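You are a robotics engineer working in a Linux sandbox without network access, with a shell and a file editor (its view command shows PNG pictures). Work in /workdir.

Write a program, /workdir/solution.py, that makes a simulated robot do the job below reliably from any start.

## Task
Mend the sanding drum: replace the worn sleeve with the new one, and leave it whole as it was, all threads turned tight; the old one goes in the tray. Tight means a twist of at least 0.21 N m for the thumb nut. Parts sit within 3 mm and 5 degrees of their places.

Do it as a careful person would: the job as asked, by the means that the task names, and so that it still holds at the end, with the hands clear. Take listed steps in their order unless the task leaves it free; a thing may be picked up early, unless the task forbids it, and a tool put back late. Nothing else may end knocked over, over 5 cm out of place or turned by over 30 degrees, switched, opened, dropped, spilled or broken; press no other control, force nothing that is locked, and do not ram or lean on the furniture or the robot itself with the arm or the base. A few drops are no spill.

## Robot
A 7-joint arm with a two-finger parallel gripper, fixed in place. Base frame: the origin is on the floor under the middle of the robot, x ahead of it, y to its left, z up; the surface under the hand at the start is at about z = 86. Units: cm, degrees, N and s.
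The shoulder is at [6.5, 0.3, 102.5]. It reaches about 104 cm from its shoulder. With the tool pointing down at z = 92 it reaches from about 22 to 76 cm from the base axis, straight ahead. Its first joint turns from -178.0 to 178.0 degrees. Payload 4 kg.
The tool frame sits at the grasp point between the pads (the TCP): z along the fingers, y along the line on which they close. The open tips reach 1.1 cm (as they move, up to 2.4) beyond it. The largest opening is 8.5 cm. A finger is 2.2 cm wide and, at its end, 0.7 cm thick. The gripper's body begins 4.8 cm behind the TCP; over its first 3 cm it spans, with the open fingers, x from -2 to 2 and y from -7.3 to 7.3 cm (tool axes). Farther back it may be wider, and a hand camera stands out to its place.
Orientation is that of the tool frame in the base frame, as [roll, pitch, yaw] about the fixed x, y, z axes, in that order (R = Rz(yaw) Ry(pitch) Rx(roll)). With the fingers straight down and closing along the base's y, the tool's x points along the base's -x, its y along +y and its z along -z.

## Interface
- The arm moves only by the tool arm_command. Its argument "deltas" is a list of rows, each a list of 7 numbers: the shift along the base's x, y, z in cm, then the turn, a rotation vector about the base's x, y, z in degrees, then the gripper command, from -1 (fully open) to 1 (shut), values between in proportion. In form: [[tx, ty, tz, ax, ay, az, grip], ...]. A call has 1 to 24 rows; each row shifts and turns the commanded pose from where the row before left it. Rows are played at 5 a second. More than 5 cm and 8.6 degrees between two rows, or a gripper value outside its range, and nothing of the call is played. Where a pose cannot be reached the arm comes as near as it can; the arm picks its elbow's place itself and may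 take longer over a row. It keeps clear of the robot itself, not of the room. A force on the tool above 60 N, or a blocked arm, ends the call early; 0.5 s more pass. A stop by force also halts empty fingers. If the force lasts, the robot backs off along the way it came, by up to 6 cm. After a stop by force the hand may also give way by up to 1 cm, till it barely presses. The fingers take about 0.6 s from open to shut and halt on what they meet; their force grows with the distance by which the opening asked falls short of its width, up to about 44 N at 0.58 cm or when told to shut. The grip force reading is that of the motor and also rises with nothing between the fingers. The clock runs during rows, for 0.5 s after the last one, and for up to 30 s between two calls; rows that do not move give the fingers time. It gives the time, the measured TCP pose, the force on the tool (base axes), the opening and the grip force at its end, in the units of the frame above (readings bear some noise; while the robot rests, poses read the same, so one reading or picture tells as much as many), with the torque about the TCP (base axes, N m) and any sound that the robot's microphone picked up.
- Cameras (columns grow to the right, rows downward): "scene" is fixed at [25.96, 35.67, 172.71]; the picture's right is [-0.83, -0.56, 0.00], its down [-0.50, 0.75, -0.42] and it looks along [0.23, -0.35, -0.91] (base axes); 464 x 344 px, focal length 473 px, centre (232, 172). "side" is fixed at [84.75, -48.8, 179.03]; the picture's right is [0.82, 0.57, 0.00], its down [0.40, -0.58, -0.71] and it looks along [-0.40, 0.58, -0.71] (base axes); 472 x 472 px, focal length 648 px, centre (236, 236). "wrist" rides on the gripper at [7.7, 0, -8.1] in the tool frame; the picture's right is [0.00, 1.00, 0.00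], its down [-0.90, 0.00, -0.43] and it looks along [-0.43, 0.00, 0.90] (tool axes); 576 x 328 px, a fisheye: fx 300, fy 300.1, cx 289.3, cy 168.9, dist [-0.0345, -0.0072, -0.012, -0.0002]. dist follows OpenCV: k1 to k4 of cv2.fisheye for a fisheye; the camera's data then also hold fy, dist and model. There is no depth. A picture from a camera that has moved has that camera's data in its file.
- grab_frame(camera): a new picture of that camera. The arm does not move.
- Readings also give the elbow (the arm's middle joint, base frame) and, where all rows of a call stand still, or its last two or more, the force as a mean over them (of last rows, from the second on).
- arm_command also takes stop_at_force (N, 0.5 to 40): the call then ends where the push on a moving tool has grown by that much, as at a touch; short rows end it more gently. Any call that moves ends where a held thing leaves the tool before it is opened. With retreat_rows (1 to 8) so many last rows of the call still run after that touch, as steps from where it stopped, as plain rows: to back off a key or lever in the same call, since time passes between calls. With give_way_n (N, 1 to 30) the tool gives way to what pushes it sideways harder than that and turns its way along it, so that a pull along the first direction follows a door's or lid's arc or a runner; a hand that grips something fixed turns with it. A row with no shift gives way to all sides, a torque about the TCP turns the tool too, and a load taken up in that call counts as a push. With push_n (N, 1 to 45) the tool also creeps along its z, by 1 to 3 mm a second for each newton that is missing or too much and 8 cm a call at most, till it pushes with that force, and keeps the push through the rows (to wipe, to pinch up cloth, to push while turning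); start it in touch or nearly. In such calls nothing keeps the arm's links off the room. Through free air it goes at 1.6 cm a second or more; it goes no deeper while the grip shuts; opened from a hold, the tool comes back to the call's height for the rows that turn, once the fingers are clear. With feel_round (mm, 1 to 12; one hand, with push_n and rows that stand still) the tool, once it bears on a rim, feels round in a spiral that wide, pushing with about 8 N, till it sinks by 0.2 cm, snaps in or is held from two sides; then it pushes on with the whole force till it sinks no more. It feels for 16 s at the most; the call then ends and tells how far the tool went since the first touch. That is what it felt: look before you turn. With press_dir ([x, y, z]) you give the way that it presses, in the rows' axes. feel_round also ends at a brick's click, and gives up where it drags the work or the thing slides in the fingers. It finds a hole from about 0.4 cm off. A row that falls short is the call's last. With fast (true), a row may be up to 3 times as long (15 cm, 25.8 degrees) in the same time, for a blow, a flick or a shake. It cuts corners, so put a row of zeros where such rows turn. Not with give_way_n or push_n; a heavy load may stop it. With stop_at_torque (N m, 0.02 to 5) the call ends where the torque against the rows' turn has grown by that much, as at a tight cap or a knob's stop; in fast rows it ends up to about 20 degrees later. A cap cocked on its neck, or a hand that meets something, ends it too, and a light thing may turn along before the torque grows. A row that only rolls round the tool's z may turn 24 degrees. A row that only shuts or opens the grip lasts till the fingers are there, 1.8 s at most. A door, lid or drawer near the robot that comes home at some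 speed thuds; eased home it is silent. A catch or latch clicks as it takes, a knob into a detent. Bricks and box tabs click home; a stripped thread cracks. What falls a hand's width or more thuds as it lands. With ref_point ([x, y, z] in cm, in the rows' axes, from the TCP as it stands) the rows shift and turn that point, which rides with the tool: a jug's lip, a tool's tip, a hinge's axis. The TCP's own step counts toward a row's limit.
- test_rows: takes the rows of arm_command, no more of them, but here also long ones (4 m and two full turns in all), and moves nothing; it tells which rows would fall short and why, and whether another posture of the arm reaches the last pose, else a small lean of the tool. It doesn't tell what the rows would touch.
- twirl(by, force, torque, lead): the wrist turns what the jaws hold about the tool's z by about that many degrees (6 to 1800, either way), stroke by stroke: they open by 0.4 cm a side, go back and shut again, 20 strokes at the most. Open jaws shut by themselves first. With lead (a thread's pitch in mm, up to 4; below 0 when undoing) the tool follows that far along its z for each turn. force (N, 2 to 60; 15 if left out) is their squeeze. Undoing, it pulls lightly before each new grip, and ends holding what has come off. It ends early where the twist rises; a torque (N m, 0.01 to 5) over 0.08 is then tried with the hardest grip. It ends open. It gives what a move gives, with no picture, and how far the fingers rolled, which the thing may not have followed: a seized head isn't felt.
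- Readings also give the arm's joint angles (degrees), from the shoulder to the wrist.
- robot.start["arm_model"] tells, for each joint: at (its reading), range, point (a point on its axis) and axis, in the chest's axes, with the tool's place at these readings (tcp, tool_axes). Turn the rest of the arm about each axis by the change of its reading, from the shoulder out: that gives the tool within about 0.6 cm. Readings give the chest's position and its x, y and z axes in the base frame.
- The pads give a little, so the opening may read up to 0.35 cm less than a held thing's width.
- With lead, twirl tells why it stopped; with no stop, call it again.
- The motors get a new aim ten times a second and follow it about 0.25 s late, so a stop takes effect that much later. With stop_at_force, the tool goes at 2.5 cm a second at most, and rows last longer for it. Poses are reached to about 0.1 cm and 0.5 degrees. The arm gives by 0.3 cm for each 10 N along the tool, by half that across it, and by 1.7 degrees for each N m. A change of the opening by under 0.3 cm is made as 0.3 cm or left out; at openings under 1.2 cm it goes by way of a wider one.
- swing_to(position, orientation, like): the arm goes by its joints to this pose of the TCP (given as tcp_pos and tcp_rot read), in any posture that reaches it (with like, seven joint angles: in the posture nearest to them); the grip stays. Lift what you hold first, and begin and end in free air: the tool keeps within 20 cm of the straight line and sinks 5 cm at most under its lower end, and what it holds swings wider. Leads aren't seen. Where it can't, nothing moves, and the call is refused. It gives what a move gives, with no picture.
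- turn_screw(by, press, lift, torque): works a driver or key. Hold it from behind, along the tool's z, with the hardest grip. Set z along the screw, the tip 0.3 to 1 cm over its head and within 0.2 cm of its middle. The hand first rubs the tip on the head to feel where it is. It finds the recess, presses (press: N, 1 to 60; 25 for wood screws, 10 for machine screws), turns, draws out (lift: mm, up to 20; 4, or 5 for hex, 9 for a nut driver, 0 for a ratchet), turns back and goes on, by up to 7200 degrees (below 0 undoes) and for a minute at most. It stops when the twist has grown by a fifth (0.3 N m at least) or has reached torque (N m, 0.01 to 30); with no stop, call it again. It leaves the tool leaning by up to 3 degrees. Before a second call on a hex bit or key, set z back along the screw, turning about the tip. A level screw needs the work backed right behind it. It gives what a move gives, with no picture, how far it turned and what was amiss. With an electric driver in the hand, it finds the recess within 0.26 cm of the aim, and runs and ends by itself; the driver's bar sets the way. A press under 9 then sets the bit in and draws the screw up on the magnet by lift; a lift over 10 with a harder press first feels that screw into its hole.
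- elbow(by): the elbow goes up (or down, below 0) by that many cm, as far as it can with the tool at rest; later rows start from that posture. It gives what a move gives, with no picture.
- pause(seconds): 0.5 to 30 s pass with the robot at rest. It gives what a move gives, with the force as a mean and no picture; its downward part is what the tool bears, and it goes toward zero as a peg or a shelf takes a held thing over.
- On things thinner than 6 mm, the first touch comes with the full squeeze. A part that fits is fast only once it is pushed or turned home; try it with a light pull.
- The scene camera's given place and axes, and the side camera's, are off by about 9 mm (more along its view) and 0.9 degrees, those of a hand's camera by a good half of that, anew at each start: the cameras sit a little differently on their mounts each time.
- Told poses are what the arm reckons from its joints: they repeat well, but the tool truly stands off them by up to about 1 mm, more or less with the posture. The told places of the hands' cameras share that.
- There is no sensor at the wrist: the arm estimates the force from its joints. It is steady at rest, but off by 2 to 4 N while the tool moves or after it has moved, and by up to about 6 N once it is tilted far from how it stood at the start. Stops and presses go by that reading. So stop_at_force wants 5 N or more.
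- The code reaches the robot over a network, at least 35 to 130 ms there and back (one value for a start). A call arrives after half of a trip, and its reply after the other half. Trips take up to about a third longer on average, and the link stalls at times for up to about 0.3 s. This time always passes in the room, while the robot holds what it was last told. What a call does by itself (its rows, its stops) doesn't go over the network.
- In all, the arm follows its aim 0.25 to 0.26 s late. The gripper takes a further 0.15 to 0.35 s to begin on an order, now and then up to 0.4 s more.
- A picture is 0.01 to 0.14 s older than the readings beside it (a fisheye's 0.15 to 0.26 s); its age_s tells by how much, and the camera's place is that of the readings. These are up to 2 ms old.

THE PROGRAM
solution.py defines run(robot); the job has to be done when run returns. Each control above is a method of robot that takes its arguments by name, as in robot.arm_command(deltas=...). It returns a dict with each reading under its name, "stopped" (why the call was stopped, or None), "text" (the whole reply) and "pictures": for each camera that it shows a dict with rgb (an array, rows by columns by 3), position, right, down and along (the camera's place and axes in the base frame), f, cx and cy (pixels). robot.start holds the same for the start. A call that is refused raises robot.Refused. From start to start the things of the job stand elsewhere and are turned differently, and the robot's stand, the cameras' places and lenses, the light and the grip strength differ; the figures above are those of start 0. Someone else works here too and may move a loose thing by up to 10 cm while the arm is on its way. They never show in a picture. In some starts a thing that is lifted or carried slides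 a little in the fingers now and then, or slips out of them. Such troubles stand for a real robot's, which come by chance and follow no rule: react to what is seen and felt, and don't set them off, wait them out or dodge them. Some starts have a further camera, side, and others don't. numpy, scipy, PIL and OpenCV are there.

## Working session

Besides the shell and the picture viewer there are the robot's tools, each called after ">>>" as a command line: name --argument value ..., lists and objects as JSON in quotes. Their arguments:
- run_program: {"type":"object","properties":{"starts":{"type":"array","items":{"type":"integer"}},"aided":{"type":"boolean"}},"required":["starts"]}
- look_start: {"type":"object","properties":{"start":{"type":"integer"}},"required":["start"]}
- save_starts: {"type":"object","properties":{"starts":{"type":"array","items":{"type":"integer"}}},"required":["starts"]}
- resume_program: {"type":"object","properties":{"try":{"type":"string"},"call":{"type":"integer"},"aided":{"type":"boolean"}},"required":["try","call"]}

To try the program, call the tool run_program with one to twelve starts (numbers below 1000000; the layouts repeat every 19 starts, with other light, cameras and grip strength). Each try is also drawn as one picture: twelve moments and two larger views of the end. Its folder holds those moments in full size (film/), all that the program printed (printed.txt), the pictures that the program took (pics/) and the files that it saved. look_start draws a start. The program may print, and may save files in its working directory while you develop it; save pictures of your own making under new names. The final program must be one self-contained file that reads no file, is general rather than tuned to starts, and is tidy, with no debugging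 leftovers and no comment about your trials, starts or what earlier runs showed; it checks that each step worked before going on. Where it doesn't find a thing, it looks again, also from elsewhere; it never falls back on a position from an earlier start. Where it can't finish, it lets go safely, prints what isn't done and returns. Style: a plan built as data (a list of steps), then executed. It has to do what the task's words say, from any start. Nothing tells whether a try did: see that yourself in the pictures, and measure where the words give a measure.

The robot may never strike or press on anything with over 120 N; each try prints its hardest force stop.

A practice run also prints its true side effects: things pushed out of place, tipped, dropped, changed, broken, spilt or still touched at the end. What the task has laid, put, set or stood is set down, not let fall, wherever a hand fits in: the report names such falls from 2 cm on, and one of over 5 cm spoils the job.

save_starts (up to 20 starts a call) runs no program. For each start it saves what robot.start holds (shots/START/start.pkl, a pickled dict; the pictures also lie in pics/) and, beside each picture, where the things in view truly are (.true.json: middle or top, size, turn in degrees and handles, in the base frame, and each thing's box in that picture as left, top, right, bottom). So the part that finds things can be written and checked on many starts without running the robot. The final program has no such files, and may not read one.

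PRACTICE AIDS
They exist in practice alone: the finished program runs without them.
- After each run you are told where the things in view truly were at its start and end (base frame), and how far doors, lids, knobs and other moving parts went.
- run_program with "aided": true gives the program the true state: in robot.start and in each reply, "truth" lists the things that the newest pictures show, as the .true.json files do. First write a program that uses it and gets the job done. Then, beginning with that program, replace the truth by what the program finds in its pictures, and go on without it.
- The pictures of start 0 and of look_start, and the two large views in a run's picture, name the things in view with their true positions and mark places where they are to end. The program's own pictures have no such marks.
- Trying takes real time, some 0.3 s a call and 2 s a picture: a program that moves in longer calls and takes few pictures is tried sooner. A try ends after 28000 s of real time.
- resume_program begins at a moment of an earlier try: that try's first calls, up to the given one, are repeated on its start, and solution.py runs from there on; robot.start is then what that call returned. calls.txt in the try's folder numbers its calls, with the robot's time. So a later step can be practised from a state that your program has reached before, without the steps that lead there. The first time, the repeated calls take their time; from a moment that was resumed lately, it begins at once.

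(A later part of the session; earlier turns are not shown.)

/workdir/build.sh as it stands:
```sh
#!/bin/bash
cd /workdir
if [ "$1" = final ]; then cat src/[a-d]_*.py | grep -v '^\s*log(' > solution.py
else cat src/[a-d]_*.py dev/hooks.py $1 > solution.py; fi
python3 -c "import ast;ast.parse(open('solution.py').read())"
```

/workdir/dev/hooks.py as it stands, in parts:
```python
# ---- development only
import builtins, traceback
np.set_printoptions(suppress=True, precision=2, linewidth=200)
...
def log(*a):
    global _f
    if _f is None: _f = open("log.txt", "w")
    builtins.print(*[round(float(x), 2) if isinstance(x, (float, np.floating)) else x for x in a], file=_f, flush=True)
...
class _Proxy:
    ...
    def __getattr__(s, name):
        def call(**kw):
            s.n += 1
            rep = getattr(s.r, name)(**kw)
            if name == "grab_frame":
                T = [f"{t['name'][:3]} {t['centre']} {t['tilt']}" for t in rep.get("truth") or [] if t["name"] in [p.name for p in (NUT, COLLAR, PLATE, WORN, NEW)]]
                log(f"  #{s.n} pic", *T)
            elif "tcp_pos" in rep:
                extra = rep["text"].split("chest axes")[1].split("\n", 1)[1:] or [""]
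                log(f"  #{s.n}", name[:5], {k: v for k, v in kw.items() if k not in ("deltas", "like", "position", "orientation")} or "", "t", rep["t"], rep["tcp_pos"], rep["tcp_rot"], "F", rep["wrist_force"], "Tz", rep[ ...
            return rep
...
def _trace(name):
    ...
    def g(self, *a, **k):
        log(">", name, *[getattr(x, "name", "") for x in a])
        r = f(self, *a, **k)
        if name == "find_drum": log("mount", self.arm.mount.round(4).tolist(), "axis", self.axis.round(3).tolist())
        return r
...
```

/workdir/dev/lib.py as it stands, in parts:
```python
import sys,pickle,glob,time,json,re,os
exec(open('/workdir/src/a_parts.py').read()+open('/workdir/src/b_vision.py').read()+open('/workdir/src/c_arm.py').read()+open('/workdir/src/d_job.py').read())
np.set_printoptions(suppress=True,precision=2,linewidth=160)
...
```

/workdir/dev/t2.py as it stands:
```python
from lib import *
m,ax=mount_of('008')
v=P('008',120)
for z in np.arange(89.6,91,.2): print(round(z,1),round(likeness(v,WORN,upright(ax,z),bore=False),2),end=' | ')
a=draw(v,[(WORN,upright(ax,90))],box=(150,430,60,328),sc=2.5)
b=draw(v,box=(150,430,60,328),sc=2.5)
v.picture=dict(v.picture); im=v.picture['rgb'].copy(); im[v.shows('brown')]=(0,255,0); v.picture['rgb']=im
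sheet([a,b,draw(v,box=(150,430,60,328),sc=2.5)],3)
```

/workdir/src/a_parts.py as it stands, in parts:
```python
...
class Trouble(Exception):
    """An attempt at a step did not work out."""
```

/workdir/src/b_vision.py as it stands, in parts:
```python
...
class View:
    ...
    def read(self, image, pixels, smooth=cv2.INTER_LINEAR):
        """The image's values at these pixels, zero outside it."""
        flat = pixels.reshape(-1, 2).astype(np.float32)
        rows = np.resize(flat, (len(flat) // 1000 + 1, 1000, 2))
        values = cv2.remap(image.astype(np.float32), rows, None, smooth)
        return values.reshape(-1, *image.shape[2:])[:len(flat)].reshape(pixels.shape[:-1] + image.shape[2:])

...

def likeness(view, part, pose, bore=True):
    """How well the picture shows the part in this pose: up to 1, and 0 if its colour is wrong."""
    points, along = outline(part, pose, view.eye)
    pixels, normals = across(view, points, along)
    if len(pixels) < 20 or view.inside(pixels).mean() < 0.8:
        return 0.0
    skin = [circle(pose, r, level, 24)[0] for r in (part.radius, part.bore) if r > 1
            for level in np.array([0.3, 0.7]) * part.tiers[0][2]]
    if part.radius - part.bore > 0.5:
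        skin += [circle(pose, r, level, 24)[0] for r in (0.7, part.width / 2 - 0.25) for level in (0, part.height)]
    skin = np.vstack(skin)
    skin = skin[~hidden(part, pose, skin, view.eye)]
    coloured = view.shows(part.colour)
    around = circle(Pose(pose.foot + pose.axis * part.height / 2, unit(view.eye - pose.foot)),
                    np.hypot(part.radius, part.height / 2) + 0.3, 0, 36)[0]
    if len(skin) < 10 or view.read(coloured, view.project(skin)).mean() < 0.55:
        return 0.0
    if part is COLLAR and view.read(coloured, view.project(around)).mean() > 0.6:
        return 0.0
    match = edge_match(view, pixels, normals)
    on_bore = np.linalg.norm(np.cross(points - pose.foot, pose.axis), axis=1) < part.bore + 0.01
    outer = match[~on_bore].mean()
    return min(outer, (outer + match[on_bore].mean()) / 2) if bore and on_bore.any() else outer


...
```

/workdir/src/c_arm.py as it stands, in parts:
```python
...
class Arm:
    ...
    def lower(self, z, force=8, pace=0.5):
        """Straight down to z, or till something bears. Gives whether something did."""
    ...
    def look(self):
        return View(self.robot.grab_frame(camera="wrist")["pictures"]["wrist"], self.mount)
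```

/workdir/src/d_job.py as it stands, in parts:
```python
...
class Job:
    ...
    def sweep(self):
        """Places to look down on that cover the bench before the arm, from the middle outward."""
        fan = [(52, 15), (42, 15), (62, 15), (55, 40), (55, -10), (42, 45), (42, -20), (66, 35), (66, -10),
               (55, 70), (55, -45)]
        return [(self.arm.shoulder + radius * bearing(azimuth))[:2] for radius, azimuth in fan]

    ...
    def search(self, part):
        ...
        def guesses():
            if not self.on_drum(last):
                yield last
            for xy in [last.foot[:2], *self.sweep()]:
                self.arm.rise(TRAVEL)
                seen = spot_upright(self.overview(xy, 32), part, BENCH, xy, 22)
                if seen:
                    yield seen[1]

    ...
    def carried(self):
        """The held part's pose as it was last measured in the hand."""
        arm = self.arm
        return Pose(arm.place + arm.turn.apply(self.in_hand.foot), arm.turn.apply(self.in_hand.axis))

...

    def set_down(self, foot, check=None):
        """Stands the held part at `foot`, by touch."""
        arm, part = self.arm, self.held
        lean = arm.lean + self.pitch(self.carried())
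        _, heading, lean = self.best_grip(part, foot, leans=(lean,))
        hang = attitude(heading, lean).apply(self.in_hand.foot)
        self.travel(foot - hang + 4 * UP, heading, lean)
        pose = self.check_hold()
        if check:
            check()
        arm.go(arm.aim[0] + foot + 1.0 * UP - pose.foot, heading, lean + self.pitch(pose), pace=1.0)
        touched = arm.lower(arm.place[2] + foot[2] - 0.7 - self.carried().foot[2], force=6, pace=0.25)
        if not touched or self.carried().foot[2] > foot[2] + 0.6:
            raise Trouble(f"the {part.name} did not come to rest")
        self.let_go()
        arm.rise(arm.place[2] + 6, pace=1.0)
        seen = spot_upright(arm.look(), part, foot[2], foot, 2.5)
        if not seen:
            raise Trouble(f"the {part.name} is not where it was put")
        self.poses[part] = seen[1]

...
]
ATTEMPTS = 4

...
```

View /workdir/dev/t.png

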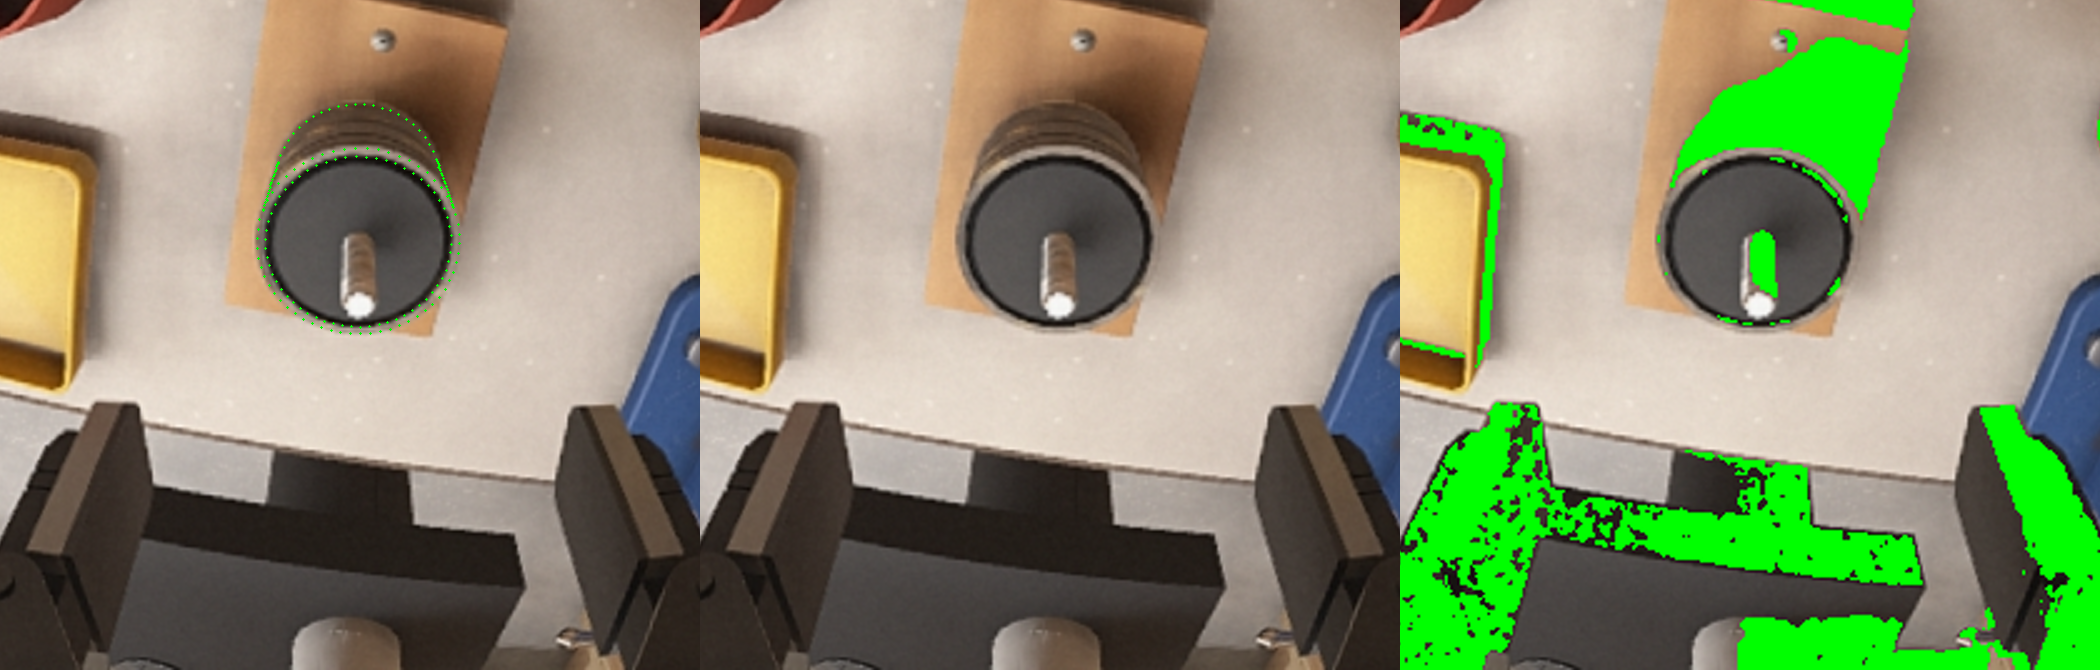

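```bash
cd /workdir && python3 - <<'EOF'
import re
p='src/b_vision.py'; s=open(p).read()
s=s.replace('''def likeness(view, part, pose, bore=True):
    """How well the picture shows the part in this pose: up to 1, and 0 if its colour is wrong."""''','''def likeness(view, part, pose, hollow=True):
    """How well the picture shows the part in this pose: up to 1, and 0 if its colour is wrong."""''')
s=s.replace("for r in (part.radius, part.bore) if r > 1\n","for r in (part.radius, part.bore * hollow) if r > 1\n")
s=s.replace("if bore and on_bore.any()","if hollow and on_bore.any()")
open(p,'w').write(s)
p='src/d_job.py'; s=open(p).read()
s=s.replace("bore=False","hollow=False")
s=s.replace('''        touched = arm.lower(arm.place[2] + foot[2] - 0.7 - self.carried().foot[2], force=6, pace=0.25)
        if not touched or self.carried().foot[2] > foot[2] + 0.6:
            raise Trouble(f"the {part.name} did not come to rest")
''','''        touched = arm.lower(arm.place[2] + foot[2] - 0.7 - self.carried().foot[2], force=6, pace=0.25)
        if not touched or self.carried().foot[2] > foot[2] + 0.6:
            raise Trouble(f"the {part.name} did not come to rest")
        arm.look()
''')
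s=s.replace("        if check:\n            check()\n","").replace("foot, check=None","foot")
s=s.replace("ATTEMPTS = 4","ATTEMPTS = 3")
s=s.replace("for xy in [last.foot[:2], *self.sweep()]:","for xy in [last.foot[:2], *self.sweep()[:1]]:")
open(p,'w').write(s)
p='dev/hooks.py'; s=open(p).read()
s=s.replace("import builtins, traceback","import builtins, traceback, os")
s=s.replace('''        log(">", name, *[getattr(x, "name", "") for x in a])''','''        log(">", name, *[getattr(x, "name", "") for x in a], "wall", int(os.times()[4]) % 100000)''')
s=s.replace('''rep["joint angles"][6], extra''','''rep["joint angles"][6], "el", rep["elbow"][2], extra''')
open(p,'w').write(s)
EOF
cd dev && sed -i 's/bore=False/hollow=False/' t2.py && python3 t2.py; cd .. && ./build.sh
```

```text
89.6 0.87 | 89.8 0.85 | 90.0 0.81 | 90.2 0.76 | 90.4 0.66 | 90.6 0.61 | 90.8 0.58 | 91.0 0.55 | 
```

>>> run_program --starts '[1,2,3,4]' --aided true

```text
start 1: the program ran to its end; ended at 331 s after 74 calls; force stops 0; side effects: none; picture: runs/009_start1/film.png
truly, at the start (base frame, cm): new sleeve middle [57.6, 21.3, 88.5], turned -60.0 degrees; pressure plate middle [52.4, 13.0, 95.6], turned -90.0 degrees; blue collar middle [52.4, 13.0, 96.8], turned -90.0 degrees; thumb nut middle [52.4, 13.0, 98.3], turned -90.0 degrees; worn sleeve middle [52.4, 13.0, 92.5], turned -90.0 degrees; drum scrap top [44.8, 22.4, 86.4], turned -89.0 degrees; tray middle [44.8, 22.4, 87.2], turned -89.0 degrees; pencil middle [65.5, 28.0, 86.4], turned -85.0 degrees; vice jaw middle [38.4, -10.0, 93.0], slid to 0.0 (shut 0.0, open 8.0); vice screw bar middle [30.9, -10.0, 90.6], turned to 0.0 degrees (shut 0.0, open 200.0)
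truly, at the end (base frame, cm): new sleeve middle [57.6, 21.3, 88.5], turned -60.0 degrees; pressure plate middle [52.4, 13.0, 95.6], turned -90.0 degrees; blue collar middle [52.4, 13.0, 96.8], turned -90.0 degrees; thumb nut middle [56.3, 1.2, 86.9], turned 31.0 degrees; worn sleeve middle [52.4, 13.0, 92.5], turned -90.0 degrees; drum scrap top [44.8, 22.4, 86.4], turned -89.0 degrees; open wax tin middle [70.0, 5.0, 87.1], turned -90.0 degrees; vice jaw middle [38.4, -10.0, 93.0], slid to 0.0 (shut 0.0, open 8.0); tray middle [44.8, 22.4, 87.2], turned -89.0 degrees; finishing sponge middle [73.0, -18.0, 87.6]; vice screw bar middle [30.9, -10.0, 90.6], turned to 0.0 degrees (shut 0.0, open 200.0); pencil middle [65.5, 28.0, 86.4], turned -85.0 degrees; wooden mallet middle [81.0, -3.0, 89.0], turned 2.0 degrees; steel dish middle [90.0, -17.0, 87.8], turned -90.0 degrees
truly, parts that move: vice jaw slides from 0 (shut) to 80 (open) mm: 0 at the start, 0 to 0 on the way, 0 at the end; vice screw bar turns from 0 (shut) to 200 (open) degrees: 0 at the start, 0 to 0 on the way, 0 at the end; sander switch turns from -10 (shut) to 10 (open) degrees: -10 at the start, -10 to -10 on the way, -10 at the end; sanding disc turns from 0 (shut) to 360 (open) degrees: 0 at the start, 0 to 0 on the way, 0 at the end
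take off the thumb nut: the thumb nut did not come to rest
take off the thumb nut: the thumb nut did not come to rest
take off the thumb nut: the thumb nut is not where it was put
Not done: take off the thumb nut; take off the blue collar; take off the pressure plate; put the worn sleeve in the tray; put on the new sleeve; put b

start 2: the program ran to its end; ended at 465 s after 111 calls; force stops 0; side effects: drum plate is still touched; picture: runs/009_start2/film.png
truly, at the start (base frame, cm): new sleeve middle [54.1, 12.4, 88.5], turned 177.0 degrees; pressure plate middle [62.4, 3.0, 95.6], turned -90.0 degrees; blue collar middle [62.4, 3.0, 96.8], turned -90.0 degrees; thumb nut middle [62.4, 3.0, 98.3], turned -90.0 degrees; worn sleeve middle [62.4, 3.0, 92.5], turned -90.0 degrees; drum scrap top [65.7, 17.9, 86.4], turned -67.0 degrees; vice jaw middle [48.4, -20.0, 93.0], slid to 0.0 (shut 0.0, open 8.0); vice screw bar middle [40.9, -20.0, 90.6], turned to 0.0 degrees (shut 0.0, open 200.0); tray middle [65.7, 17.9, 87.2], turned -67.0 degrees
truly, at the end (base frame, cm): new sleeve middle [54.1, 12.4, 88.5], turned 177.0 degrees; pressure plate middle [59.9, 2.9, 111.2], turned -90.0 degrees; blue collar middle [54.1, 23.5, 86.5], turned -97.0 degrees; thumb nut middle [63.9, -8.5, 86.9], turned 19.0 degrees; worn sleeve middle [62.4, 3.0, 92.5], turned -90.0 degrees; drum scrap top [65.7, 17.9, 86.4], turned -67.0 degrees; tray middle [65.7, 17.9, 87.2], turned -67.0 degrees; vice jaw middle [48.4, -20.0, 93.0], slid to 0.0 (shut 0.0, open 8.0); open wax tin middle [80.0, -5.0, 87.1], turned -90.0 degrees; pencil middle [75.5, 18.0, 86.4], turned -85.0 degrees; vice screw bar middle [40.9, -20.0, 90.6], turned to 0.0 degrees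 (shut 0.0, open 200.0); sander switch middle [94.5, 0.0, 91.5], turned to -10.0 degrees (shut -10.0, open 10.0); sanding disc middle [97.6, 14.0, 99.0], turned to 0.0 degrees (shut 0.0, open 360.0)
truly, parts that move: vice jaw slides from 0 (shut) to 80 (open) mm: 0 at the start, 0 to 0 on the way, 0 at the end; vice screw bar turns from 0 (shut) to 200 (open) degrees: 0 at the start, 0 to 0 on the way, 0 at the end; sanding disc turns from 0 (shut) to 360 (open) degrees: 0 at the start, 0 to 0 on the way, 0 at the end; sander switch turns from -10 (shut) to 10 (open) degrees: -10 at the start, -10 to -10 on the way, -10 at the end
take off the thumb nut: the thumb nut does not come off (it turns too hard, or the strokes slip, at about 0.74 N m)
take off the pressure plate: the pressure plate is out of reach
take off the pressure plate: the pressure plate is out of reach
take off the pressure plate: the pressure plate is out of reach
Not done: take off the pressure plate; put the worn sleeve in the tray; put on the new sleeve; put back the pressure plate; put back the blue collar;

start 3: the program ran to its end; ended at 704 s after 272 calls; force stops 0; side effects: drum plate is still touched; picture: runs/009_start3/film.png
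truly, at the start (base frame, cm): new sleeve middle [38.6, 9.2, 88.5], turned -175.0 degrees; pressure plate middle [47.4, 13.0, 95.6], turned -90.0 degrees; blue collar middle [47.4, 13.0, 96.8], turned -90.0 degrees; thumb nut middle [47.4, 13.0, 98.3], turned -90.0 degrees; worn sleeve middle [47.4, 13.0, 92.5], turned -90.0 degrees; drum scrap top [48.2, 27.9, 86.4], turned 72.0 degrees
truly, at the end (base frame, cm): new sleeve middle [47.4, 13.0, 92.5], turned -159.0 degrees; pressure plate middle [47.5, 13.0, 95.6], turned -96.0 degrees; blue collar middle [47.4, 12.9, 96.8], turned -82.0 degrees; thumb nut middle [56.6, 18.5, 86.9], turned -167.0 degrees; worn sleeve middle [48.2, 27.7, 88.9], turned -73.0 degrees; drum scrap top [48.2, 27.9, 86.4], turned 72.0 degrees; tray middle [48.2, 27.9, 87.2], turned 72.0 degrees; open wax tin middle [65.0, 5.0, 87.1], turned -90.0 degrees; pencil middle [60.5, 28.0, 86.4], turned -85.0 degrees; vice jaw middle [33.4, -10.0, 93.0], slid to 0.0 (shut 0.0, open 8.0); vice screw bar middle [25.9, -10.0, 90.6], turned to 0.0 degrees (shut 0.0, open 200.0); sander switch middle [79.5, 10.0, 91.5], turned to -10.0 degrees (shut -10.0, open 10.0); pine offcut middle [62.0, 45.0, 87.0], turned -80.0 degrees; sanding disc middle [82.6, 24.0, 99.0], turned to 0.0 degrees (shut 0.0, open 360.0); finishing sponge middle [68.0, -18.0, 87.6]; wooden mallet middle [76.0, -3.0, 89.0], turned 2.0 degrees
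truly, parts that move: sander switch turns from -10 (shut) to 10 (open) degrees: -10 at the start, -10 to -10 on the way, -10 at the end; sanding disc turns from 0 (shut) to 360 (open) degrees: 0 at the start, 0 to 0 on the way, 0 at the end; vice jaw slides from 0 (shut) to 80 (open) mm: 0 at the start, 0 to 0 on the way, 0 at the end; vice screw bar turns from 0 (shut) to 200 (open) degrees: 0 at the start, 0 to 0 on the way, 0 at the end
take off the thumb nut: the thumb nut did not come to rest
take off the thumb nut: the thumb nut did not come to rest
put back the pressure plate: the pressure plate is no longer where it was
screw the thumb nut tight: the thumb nut is not screwed home
screw the thumb nut tight: the thumb nut is not on the drum
screw the thumb nut tight: something is in the way
Not done: screw the thumb nut tight; stand clear

start 4: the program ran to its end; ended at 448 s after 68 calls; force stops 0; side effects: none; picture: runs/009_start4/film.png
truly, at the start (base frame, cm): new sleeve middle [43.5, -3.3, 88.5], turned 16.0 degrees; pressure plate middle [52.4, -2.0, 95.6], turned -90.0 degrees; blue collar middle [52.4, -2.0, 96.8], turned -90.0 degrees; thumb nut middle [52.4, -2.0, 98.3], turned -90.0 degrees; worn sleeve middle [52.4, -2.0, 92.5], turned -90.0 degrees; drum scrap top [54.8, 11.5, 86.4], turned -116.0 degrees; vice jaw middle [38.4, -25.0, 93.0], slid to 0.0 (shut 0.0, open 8.0); vice screw bar middle [30.9, -25.0, 90.6], turned to 0.0 degrees (shut 0.0, open 200.0)
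truly, at the end (base frame, cm): new sleeve middle [43.5, -3.3, 88.5], turned 16.0 degrees; pressure plate middle [52.4, -2.0, 95.6], turned -90.0 degrees; blue collar middle [52.4, -2.0, 96.8], turned -90.0 degrees; thumb nut middle [52.4, -2.0, 99.1], turned -58.0 degrees; worn sleeve middle [52.4, -2.0, 92.5], turned -90.0 degrees; drum scrap top [54.8, 11.5, 86.4], turned -116.0 degrees; tray middle [54.8, 11.5, 87.2], turned -116.0 degrees; open wax tin middle [70.0, -10.0, 87.1], turned -90.0 degrees; pencil middle [65.5, 13.0, 86.4], turned -85.0 degrees; vice jaw middle [38.4, -25.0, 93.0], slid to 0.0 (shut 0.0, open 8.0); vice screw bar middle [30.9, -25.0, 90.6], turned to 0.0 degrees (shut 0.0, open 200.0); sander switch middle [84.5, -5.0, 91.5], turned to -10.0 degrees (shut -10.0, open 10.0); sanding disc middle [87.5, 9.0, 99.0], turned to 0.0 degrees (shut 0.0, open 360.0); pine offcut middle [67.0, 30.0, 87.0], turned -80.0 degrees; finishing sponge middle [73.0, -33.0, 87.6]; wooden mallet middle [81.0, -18.0, 89.0], turned 2.0 degrees
truly, parts that move: vice jaw slides from 0 (shut) to 80 (open) mm: 0 at the start, 0 to 0 on the way, 0 at the end; vice screw bar turns from 0 (shut) to 200 (open) degrees: 0 at the start, 0 to 0 on the way, 0 at the end; sanding disc turns from 0 (shut) to 360 (open) degrees: 0 at the start, 0 to 0 on the way, 0 at the end; sander switch turns from -10 (shut) to 10 (open) degrees: -10 at the start, -10 to -10 on the way, -10 at the end
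take off the thumb nut: the thumb nut does not come off (it turns too hard, or the strokes slip, at about 0.60 N m)
take off the thumb nut: the thumb nut does not come off (it turns too hard, or the strokes slip, at about 0.68 N m)
take off the thumb nut: the thumb nut does not come off (it turns too hard, or the strokes slip, at about 0.62 N m)
Not done: take off the thumb nut; take off the blue collar; take off the pressure plate; put the worn sleeve in the tray; put on the new sleeve; put b
```

```bash
cd /workdir; cat > dev/lg.sh <<'EOF'
#!/bin/bash
# lg.sh run from to [width]
d=$(ls -d /workdir/runs/$1* | head -1)
awk -v a=$2 -v b=$3 '{ if (match($0,/^  #[0-9]+/)) n=substr($0,4,RLENGTH-3)+0; if (n>=a && n<=b) print }' $d/log.txt | sed -e "s/'stop_at_force'/saf/; s/'force': 30, //; s/, 'lead': -\?1.25//; s/arm_c //; s/stopped in row/row/" | cut -c1-${4:-200}
EOF
chmod +x dev/lg.sh; for s in 1 2 3 4; do grep -n "^>" runs/009_start$s/log.txt | sed -n '1p;$p'; done; dev/lg.sh 009_start4 30 70 250
```

```text
1:> find_drum wall 84405
80:> set_down  wall 84868
1:> find_drum wall 84400
139:> set_down  wall 84994
1:> find_drum wall 84406
349:> search thumb nut wall 85414
1:> find_drum wall 84403
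71:> unscrew wall 84884
  #30  t 52.7 [46.82, -2.01, 113.35] [180.0, -25.3, -2.4] F [-0.1, 0.8, -0.2] Tz 0.04 gap 8.5 0.1 j3/7 -5.2 1.9 el 144.42 
  #31 pic new [43.5, -3.3, 88.5] 0 pre [52.4, -2.0, 95.6] 0 blu [52.4, -2.0, 96.8] 0 thu [52.4, -2.0, 98.3] 0 wor [52.4, -2.0, 92.5] 0
> unscrew wall 84472
  #32  t 54.9 [52.37, -2.14, 105.18] [179.9, -0.3, -2.4] F [-0.6, -1.1, -0.6] Tz 0.3 gap 8.5 0.1 j3/7 -7.8 -2.2 el 141.6 
  #33  t 56.8 [52.37, -2.14, 105.18] [179.9, -0.3, -2.4] F [-0.6, -1.1, -0.7] Tz 0.3 gap 4.72 0.1 j3/7 -7.8 -2.2 el 141.6 
  #34 pic new [43.5, -3.3, 88.5] 0 pre [52.4, -2.0, 95.6] 0 blu [52.4, -2.0, 96.8] 0 thu [52.4, -2.0, 98.3] 0 wor [52.4, -2.0, 92.5] 0
  #35  t 58.5 [52.32, -2.18, 102.5] [179.9, -0.3, -2.4] F [-0.7, -0.8, 0.9] Tz 0.12 gap 4.72 0.1 j3/7 -7.7 -2.3 el 141.41 
  #36  t 60.1 [52.38, -2.06, 102.48] [-179.8, 0.3, -2.4] F [0.4, -1.7, 0.2] Tz 0.03 gap 4.72 0.0 j3/7 -7.7 -2.3 el 141.3 
  #37  t 61.8 [52.36, -2.02, 102.46] [180.0, -0.2, -2.4] F [-0.8, -0.8, 0.7] Tz 0.03 gap 4.72 0.0 j3/7 -7.7 -2.5 el 141.38 
  #38  t 63.4 [52.36, -2.02, 102.53] [180.0, -0.3, -2.4] F [0.1, 0.1, 1.6] Tz 0.0 gap 4.72 0.1 j3/7 -7.7 -2.5 el 141.38 
  #39  t 65.0 [52.37, -1.94, 102.49] [179.8, 0.2, -2.4] F [-1.1, 1.4, 1.2] Tz 0.04 gap 4.72 0.0 j3/7 -7.6 -2.7 el 141.31 
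  #40 {saf: 8} t 67.0 [52.38, -1.95, 100.42] [179.8, 0.2, -2.4] F [-0.8, 0.5, 2.1] Tz 0.18 gap 4.72 0.1 j3/7 -7.5 -2.9 el 141.1 
  #41 twirl {'by': -900, 'torque': 1.0} t 130.0 [52.39, -2.01, 100.78] [-179.4, -0.5, -152.9] F [-0.6, -0.3, -0.9] Tz -0.12 gap 4.72 0.1 j3/7 -73.0 175.2 el 134.39 fingers rolled: -750.0 | strokes: 5
  #42 twirl {'by': -900, 'torque': 1.0} t 202.3 [52.4, -1.99, 101.06] [-179.8, 0.0, -153.2] F [0.5, 0.6, 0.5] Tz -0.02 gap 4.72 0.1 j3/7 -73.1 175.5 el 134.58 fingers rolled: -720.0 | strokes: 5
  #43 twirl {'by': -900, 'torque': 1.0} t 275.2 [52.47, -2.05, 101.33] [179.7, 0.5, -153.3] F [-0.1, 1.0, 1.8] Tz 0.11 gap 4.72 0.0 j3/7 -79.8 172.0 el 132.77 fingers rolled: -720.0 | strokes: 5
  #44 twirl {'by': -900, 'torque': 1.0} t 326.1 [52.39, -2.03, 101.48] [179.8, 0.2, -154.1] F [0.5, 0.7, 0.4] Tz -0.05 gap 4.72 0.1 j3/7 -72.8 175.4 el 134.78 fingers rolled: -319.0 | strokes: 4 | stopped: it turns too hard, or the strokes slip, at a
PRINT take off the thumb nut: the thumb nut does not come off (it turns too hard, or the strokes slip, at about 0.60 N m)
> set_aside thumb nut wall 84799
  #45  t 327.6 [52.37, -2.05, 105.28] [179.8, 0.2, -154.1] F [-0.6, 0.4, -0.3] Tz -0.05 gap 4.72 0.0 j3/7 -77.1 175.5 el 134.91 
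  #46  t 333.0 [48.55, -1.83, 110.72] [-179.9, -17.1, 63.0] F [0.7, 1.3, -0.4] Tz 0.02 gap 4.72 0.0 j3/7 -48.1 67.1 el 142.79 
  #47  t 336.2 [46.81, -1.71, 113.33] [179.8, -24.9, -2.1] F [0.2, 2.8, 0.9] Tz -0.18 gap 4.72 0.0 j3/7 -43.7 7.7 el 144.3 
  #48 pic new [43.5, -3.3, 88.5] 0 pre [52.4, -2.0, 95.6] 0 blu [52.4, -2.0, 96.8] 0 thu [52.4, -2.0, 99.1] 0 wor [52.4, -2.0, 92.5] 0
> unscrew wall 84810
  #49  t 338.4 [52.3, -1.91, 105.15] [-179.8, 0.2, -2.4] F [-0.5, 0.4, -0.8] Tz 0.22 gap 4.72 0.1 j3/7 -47.4 -17.5 el 139.7 
  #50  t 339.6 [52.29, -1.91, 105.17] [-179.8, 0.1, -2.4] F [-0.5, 0.5, -0.8] Tz 0.21 gap 4.72 0.2 j3/7 -47.4 -17.5 el 139.7 
  #51 pic new [43.5, -3.3, 88.5] 0 pre [52.4, -2.0, 95.6] 0 blu [52.4, -2.0, 96.8] 0 thu [52.4, -2.0, 99.1] 0 wor [52.4, -2.0, 92.5] 0
  #52  t 341.4 [52.29, -1.89, 102.85] [-179.8, 0.1, -2.4] F [-1.2, -0.3, 0.6] Tz 0.02 gap 4.72 0.1 j3/7 -46.8 -18.1 el 139.52 
  #53  t 343.0 [52.28, -1.99, 102.84] [179.7, 0.0, -2.4] F [-0.9, 0.3, 1.1] Tz 0.02 gap 4.72 0.1 j3/7 -46.5 -18.3 el 139.49 
  #54  t 344.6 [52.38, -2.0, 102.87] [-179.8, 0.2, -2.4] F [0.2, 1.0, 1.1] Tz 0.06 gap 4.72 0.0 j3/7 -47.5 -18.4 el 139.31 
  #55 {saf: 8} t 346.6 [52.41, -1.99, 100.75] [-179.8, 0.2, -2.4] F [-0.2, -0.6, -0.3] Tz -0.1 gap 4.72 0.0 j3/7 -46.8 -19.0 el 138.99 
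  #56 twirl {'by': -900, 'torque': 1.0} t 387.9 [52.56, -1.98, 100.82] [179.9, 0.0, -177.6] F [-1.5, 0.4, -0.8] Tz 0.13 gap 4.58 0.0 j3/7 -77.4 148.5 el 133.2 fingers rolled: -326.0 | strokes: 4 | stopped: it turns too hard, or the strokes slip, at a
PRINT take off the thumb nut: the thumb nut does not come off (it turns too hard, or the strokes slip, at about 0.68 N m)
> set_aside thumb nut wall 84872
  #57  t 389.6 [52.47, -2.04, 105.29] [179.9, 0.0, -177.6] F [-0.9, -0.8, -0.2] Tz -0.02 gap 4.58 0.0 j3/7 -78.4 151.1 el 134.39 
  #58  t 395.0 [48.22, -1.8, 111.31] [-180.0, -18.5, 43.5] F [-0.9, 1.0, 1.9] Tz 0.1 gap 4.58 0.1 j3/7 -53.7 49.6 el 143.7 
  #59  t 397.6 [46.74, -1.69, 113.21] [-179.8, -25.1, -2.5] F [-0.5, 1.4, 1.6] Tz 0.07 gap 4.58 0.1 j3/7 -52.4 10.9 el 144.19 
  #60 pic new [43.5, -3.3, 88.5] 0 pre [52.4, -2.0, 95.6] 0 blu [52.4, -2.0, 96.8] 0 thu [52.4, -2.0, 99.1] 0 wor [52.4, -2.0, 92.5] 0
> unscrew wall 84884
  #61  t 399.9 [52.3, -1.9, 105.1] [-180.0, 0.3, -2.7] F [0.3, 0.8, 0.3] Tz 0.12 gap 4.58 0.1 j3/7 -52.8 -20.6 el 139.09 
  #62  t 401.1 [52.29, -1.91, 105.12] [-180.0, 0.2, -2.7] F [0.3, 0.7, 0.2] Tz 0.13 gap 4.58 0.0 j3/7 -52.9 -20.6 el 139.09 
  #63 pic new [43.5, -3.3, 88.5] 0 pre [52.4, -2.0, 95.6] 0 blu [52.4, -2.0, 96.8] 0 thu [52.4, -2.0, 99.1] 0 wor [52.4, -2.0, 92.5] 0
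  #64  t 402.9 [52.3, -1.88, 102.79] [-180.0, 0.2, -2.7] F [-0.2, 0.4, 0.3] Tz 0.12 gap 4.58 0.1 j3/7 -52.1 -21.3 el 138.81 
  #65  t 404.5 [52.34, -2.02, 102.81] [-180.0, 0.2, -2.2] F [-0.7, 2.0, 0.5] Tz 0.05 gap 4.58 0.1 j3/7 -52.0 -20.7 el 138.81 
  #66  t 406.1 [52.32, -1.99, 102.83] [-179.8, -0.2, -2.7] F [0.0, -0.2, 0.4] Tz 0.2 gap 4.58 0.1 j3/7 -52.0 -21.0 el 139.0 
  #67 {saf: 8} t 408.1 [52.39, -2.0, 100.69] [-179.8, -0.2, -2.7] F [-1.3, 0.4, -0.1] Tz 0.13 gap 4.58 0.1 j3/7 -51.1 -21.7 el 138.6 
  #68 twirl {'by': -900, 'torque': 1.0} t 447.7 [52.52, -2.02, 100.79] [179.9, 0.6, -177.6] F [-1.8, 1.7, 0.7] Tz 0.04 gap 4.58 0.1 j3/7 -80.3 146.6 el 132.5 fingers rolled: -325.0 | strokes: 4 | stopped: it turns too hard, or the strokes slip, at ab
PRINT take off the thumb nut: the thumb nut does not come off (it turns too hard, or the strokes slip, at about 0.62 N m)
PRINT Not done: take off the thumb nut; take off the blue collar; take off the pressure plate; put the worn sleeve in the tray; put on the new sleeve; put back the pressure plate; put back the blue collar; screw the thumb nut tight; stand clear
```

```bash
cd /workdir && dev/lg.sh 009_start1 36 74 270 | sed 's/new \[[^]]*\] 0//; s/wor \[[^]]*\] 0//; s/pre \[[^]]*\] 0//; s/blu \[[^]]*\] 0//'
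```

```text
  #36 twirl {'by': -900, 'torque': 1.0} t 191.0 [52.41, 13.0, 100.62] [-179.8, -0.1, -135.3] F [0.2, -0.5, -1.0] Tz 0.08 gap 4.54 0.0 j3/7 -72.6 175.3 el 133.4 fingers rolled: -720.0 | strokes: 5
  #37 twirl {'by': -900, 'torque': 1.0} t 260.3 [52.35, 12.93, 101.43] [-180.0, 0.3, -135.4] F [-0.5, -1.3, -1.7] Tz -0.04 gap 3.04 34.1 j3/7 -74.1 175.2 el 133.39 fingers rolled: -720.0 | strokes: 5 | stopped: it has come off its thread and is still held
  #38  t 262.1 [52.33, 12.9, 103.45] [-180.0, 0.3, -135.4] F [-0.4, 0.5, -2.3] Tz -0.27 gap 3.04 34.0 j3/7 -75.9 175.6 el 133.6 
  #39 pic    thu [52.4, 13.0, 101.6] 0 
hold thumb nut 0.49 was 0.33 moved [-0.46 -0.01  0.41] tilt 3.14 foot [ 52.67  13.23 100.35]
> set_down  wall 84773
  #40  t 263.9 [52.35, 12.88, 105.27] [-180.0, 0.3, -135.3] F [-0.6, -0.1, -1.9] Tz -0.1 gap 3.04 34.2 j3/7 -78.8 175.2 el 133.4 
  #41  t 269.3 [55.24, 3.84, 105.3] [180.0, -1.9, 82.0] F [-0.2, -1.1, -2.1] Tz -0.16 gap 3.04 33.4 j3/7 -44.0 62.1 el 138.61 
  #42  t 273.1 [56.88, -1.49, 105.25] [180.0, -2.8, -1.5] F [-0.6, -0.4, -2.8] Tz 0.18 gap 3.04 34.3 j3/7 -24.1 -8.5 el 139.79 
  #43 {saf: 12} t 278.4 [56.87, -1.52, 93.44] [180.0, -2.8, -1.5] F [-0.3, -1.2, -1.7] Tz 0.22 gap 3.04 33.3 j3/7 -21.9 -10.7 el 137.99 
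  #44 {saf: 12} t 279.4 [56.91, -1.54, 93.02] [180.0, -2.8, -1.5] F [0.0, 0.0, -1.3] Tz 0.25 gap 3.04 33.9 j3/7 -21.8 -10.8 el 137.89 
  #45 pic    thu [56.9, -1.5, 91.2] 3 
hold thumb nut 0.64 was 0.54 moved [-0.07 -0.    0.14] tilt 1.76 foot [56.54 -1.52 89.75]
  #46  t 281.6 [56.89, -1.51, 90.25] [179.7, -4.5, -1.5] F [-0.8, -1.4, -1.3] Tz 0.35 gap 3.04 33.6 j3/7 -20.9 -12.2 el 137.61 
  #47 {saf: 6} t 284.1 [56.85, -1.52, 88.85] [179.7, -4.5, -1.5] F [-0.8, -0.8, -0.2] Tz 0.09 gap 3.04 34.0 j3/7 -22.0 -13.6 el 137.11 row 9: FORCE
  #48 {saf: 6} t 285.3 [56.84, -1.52, 88.85] [179.8, -4.7, -1.5] F [-0.4, -0.5, 3.9] Tz 0.06 gap 3.04 34.0 j3/7 -22.0 -13.5 el 137.11 
PRINT take off the thumb nut: the thumb nut did not come to rest
> set_aside thumb nut wall 84817
  #49  t 288.0 [56.76, -1.52, 105.21] [179.7, -4.5, -1.5] F [-1.4, -1.4, -1.3] Tz 0.13 gap 3.04 33.4 j3/7 -23.5 -8.4 el 140.31 
  #50  t 290.2 [49.12, 12.04, 113.36] [-179.8, -25.1, 15.6] F [0.8, -0.2, -3.9] Tz 0.0 gap 3.04 34.7 j3/7 -31.2 -0.3 el 144.52 
  #51 pic    thu [49.8, 12.3, 111.7] 26 
  #52 pic    thu [49.8, 12.2, 111.7] 26 
hold thumb nut 0.55 was 0.6 moved [ 0.1   0.02 -0.05] tilt 21.62 foot [ 50.05  12.3  110.28]
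> set_down  wall 84829
  #53  t 293.4 [56.13, 1.7, 105.24] [-179.8, -3.6, 46.5] F [-0.7, -0.7, -1.0] Tz 0.02 gap 3.04 34.1 j3/7 -31.6 35.0 el 139.7 
  #54 {saf: 12} t 298.8 [56.14, 1.7, 93.72] [-179.8, -3.6, 46.5] F [0.8, -1.1, -0.9] Tz 0.21 gap 3.04 33.9 j3/7 -29.2 32.9 el 137.89 
  #55 {saf: 12} t 299.8 [56.12, 1.69, 93.29] [-179.8, -3.6, 46.5] F [0.5, -1.6, -0.7] Tz 0.02 gap 3.04 34.2 j3/7 -29.1 32.8 el 137.79 
  #56 pic    thu [56.2, 1.8, 91.4] 4 
hold thumb nut 0.66 was 0.57 moved [-0.11  0.04  0.06] tilt 1.18 foot [55.92  1.42 90.01]
  #57  t 302.2 [56.14, 1.76, 90.28] [180.0, -4.6, 46.5] F [0.4, -1.9, -1.4] Tz 0.05 gap 3.04 33.5 j3/7 -28.5 32.4 el 137.12 
  #58 {saf: 6} t 304.5 [56.16, 1.74, 88.85] [-179.9, -4.6, 46.5] F [0.7, -0.3, 0.4] Tz 0.19 gap 3.04 34.1 j3/7 -28.0 32.0 el 136.6 row 8: FORCE
  #59 {saf: 6} t 305.7 [56.16, 1.74, 88.85] [180.0, -4.6, 46.5] F [0.0, -0.3, 3.6] Tz 0.16 gap 3.04 33.8 j3/7 -27.9 32.0 el 136.6 
PRINT take off the thumb nut: the thumb nut did not come to rest
> set_aside thumb nut wall 84857
  #60  t 308.4 [56.17, 1.68, 105.24] [-179.9, -4.6, 46.5] F [0.0, -1.4, -2.5] Tz 0.05 gap 3.04 34.1 j3/7 -30.3 36.2 el 139.9 
  #61  t 310.8 [49.1, 12.0, 113.32] [179.9, -24.9, 15.8] F [0.9, -1.5, -3.6] Tz 0.09 gap 3.04 33.3 j3/7 -31.3 -0.4 el 144.48 
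  #62 pic    thu [49.8, 12.2, 111.6] 25 
  #63 pic    thu [49.8, 12.2, 111.6] 25 
hold thumb nut 0.58 was 0.54 moved [-0.03 -0.04  0.05] tilt 19.93 foot [ 49.95  12.21 110.08]
> set_down  wall 84868
  #64  t 314.8 [56.21, 1.24, 105.19] [179.9, -4.9, -43.1] F [-0.6, -0.6, -0.4] Tz 0.1 gap 3.04 33.4 j3/7 -20.8 -54.8 el 140.41 
  #65 {saf: 12} t 320.2 [56.2, 1.26, 93.2] [179.9, -4.9, -43.1] F [-0.6, -0.3, -1.6] Tz 0.0 gap 3.04 33.4 j3/7 -18.2 -58.1 el 138.58 
  #66 {saf: 12} t 321.0 [56.18, 1.27, 93.2] [179.9, -4.9, -43.1] F [-0.6, -0.4, -1.6] Tz 0.02 gap 3.04 33.7 j3/7 -18.3 -58.0 el 138.58 
  #67 pic    thu [56.3, 1.2, 91.4] 5 
hold thumb nut 0.7 was 0.59 moved [ 0.03 -0.05 -0.11] tilt 0.32 foot [56.    1.46 89.96]
  #68  t 323.2 [56.11, 1.28, 90.24] [-179.9, -5.2, -43.6] F [-0.3, 0.0, -1.8] Tz 0.15 gap 3.04 33.5 j3/7 -18.8 -60.6 el 137.9 
  #69 {saf: 6} t 325.5 [56.08, 1.24, 88.86] [-179.9, -5.2, -43.6] F [-1.5, -0.6, 0.5] Tz 0.35 gap 3.04 33.8 j3/7 -18.2 -61.0 el 137.52 row 8: FORCE
  #70 {saf: 6} t 326.8 [56.17, 1.26, 88.87] [-179.9, -5.2, -43.6] F [-1.2, -0.3, -0.1] Tz 0.31 gap 3.04 34.3 j3/7 -18.1 -61.0 el 137.39 row 3: FORCE
  #71 pic    thu [56.3, 1.2, 87.0] 6 
  #72  t 328.4 [56.17, 1.26, 88.87] [-179.9, -5.2, -43.6] F [-1.0, -0.3, -0.3] Tz 0.3 gap 4.77 0.1 j3/7 -18.1 -61.0 el 137.39 
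  #73  t 330.6 [56.17, 1.28, 94.89] [-179.9, -5.2, -43.6] F [-0.2, -0.6, -1.2] Tz -0.13 gap 4.77 0.0 j3/7 -19.0 -58.3 el 139.1 
  #74 pic    thu [56.3, 1.2, 86.9] 0 
PRINT take off the thumb nut: the thumb nut is not where it was put
PRINT Not done: take off the thumb nut; take off the blue collar; take off the pressure plate; put the worn sleeve in the tray; put on the new sleeve; put back the pressure plate; put back the blue collar; screw the thumb nut tight; stand clear
```

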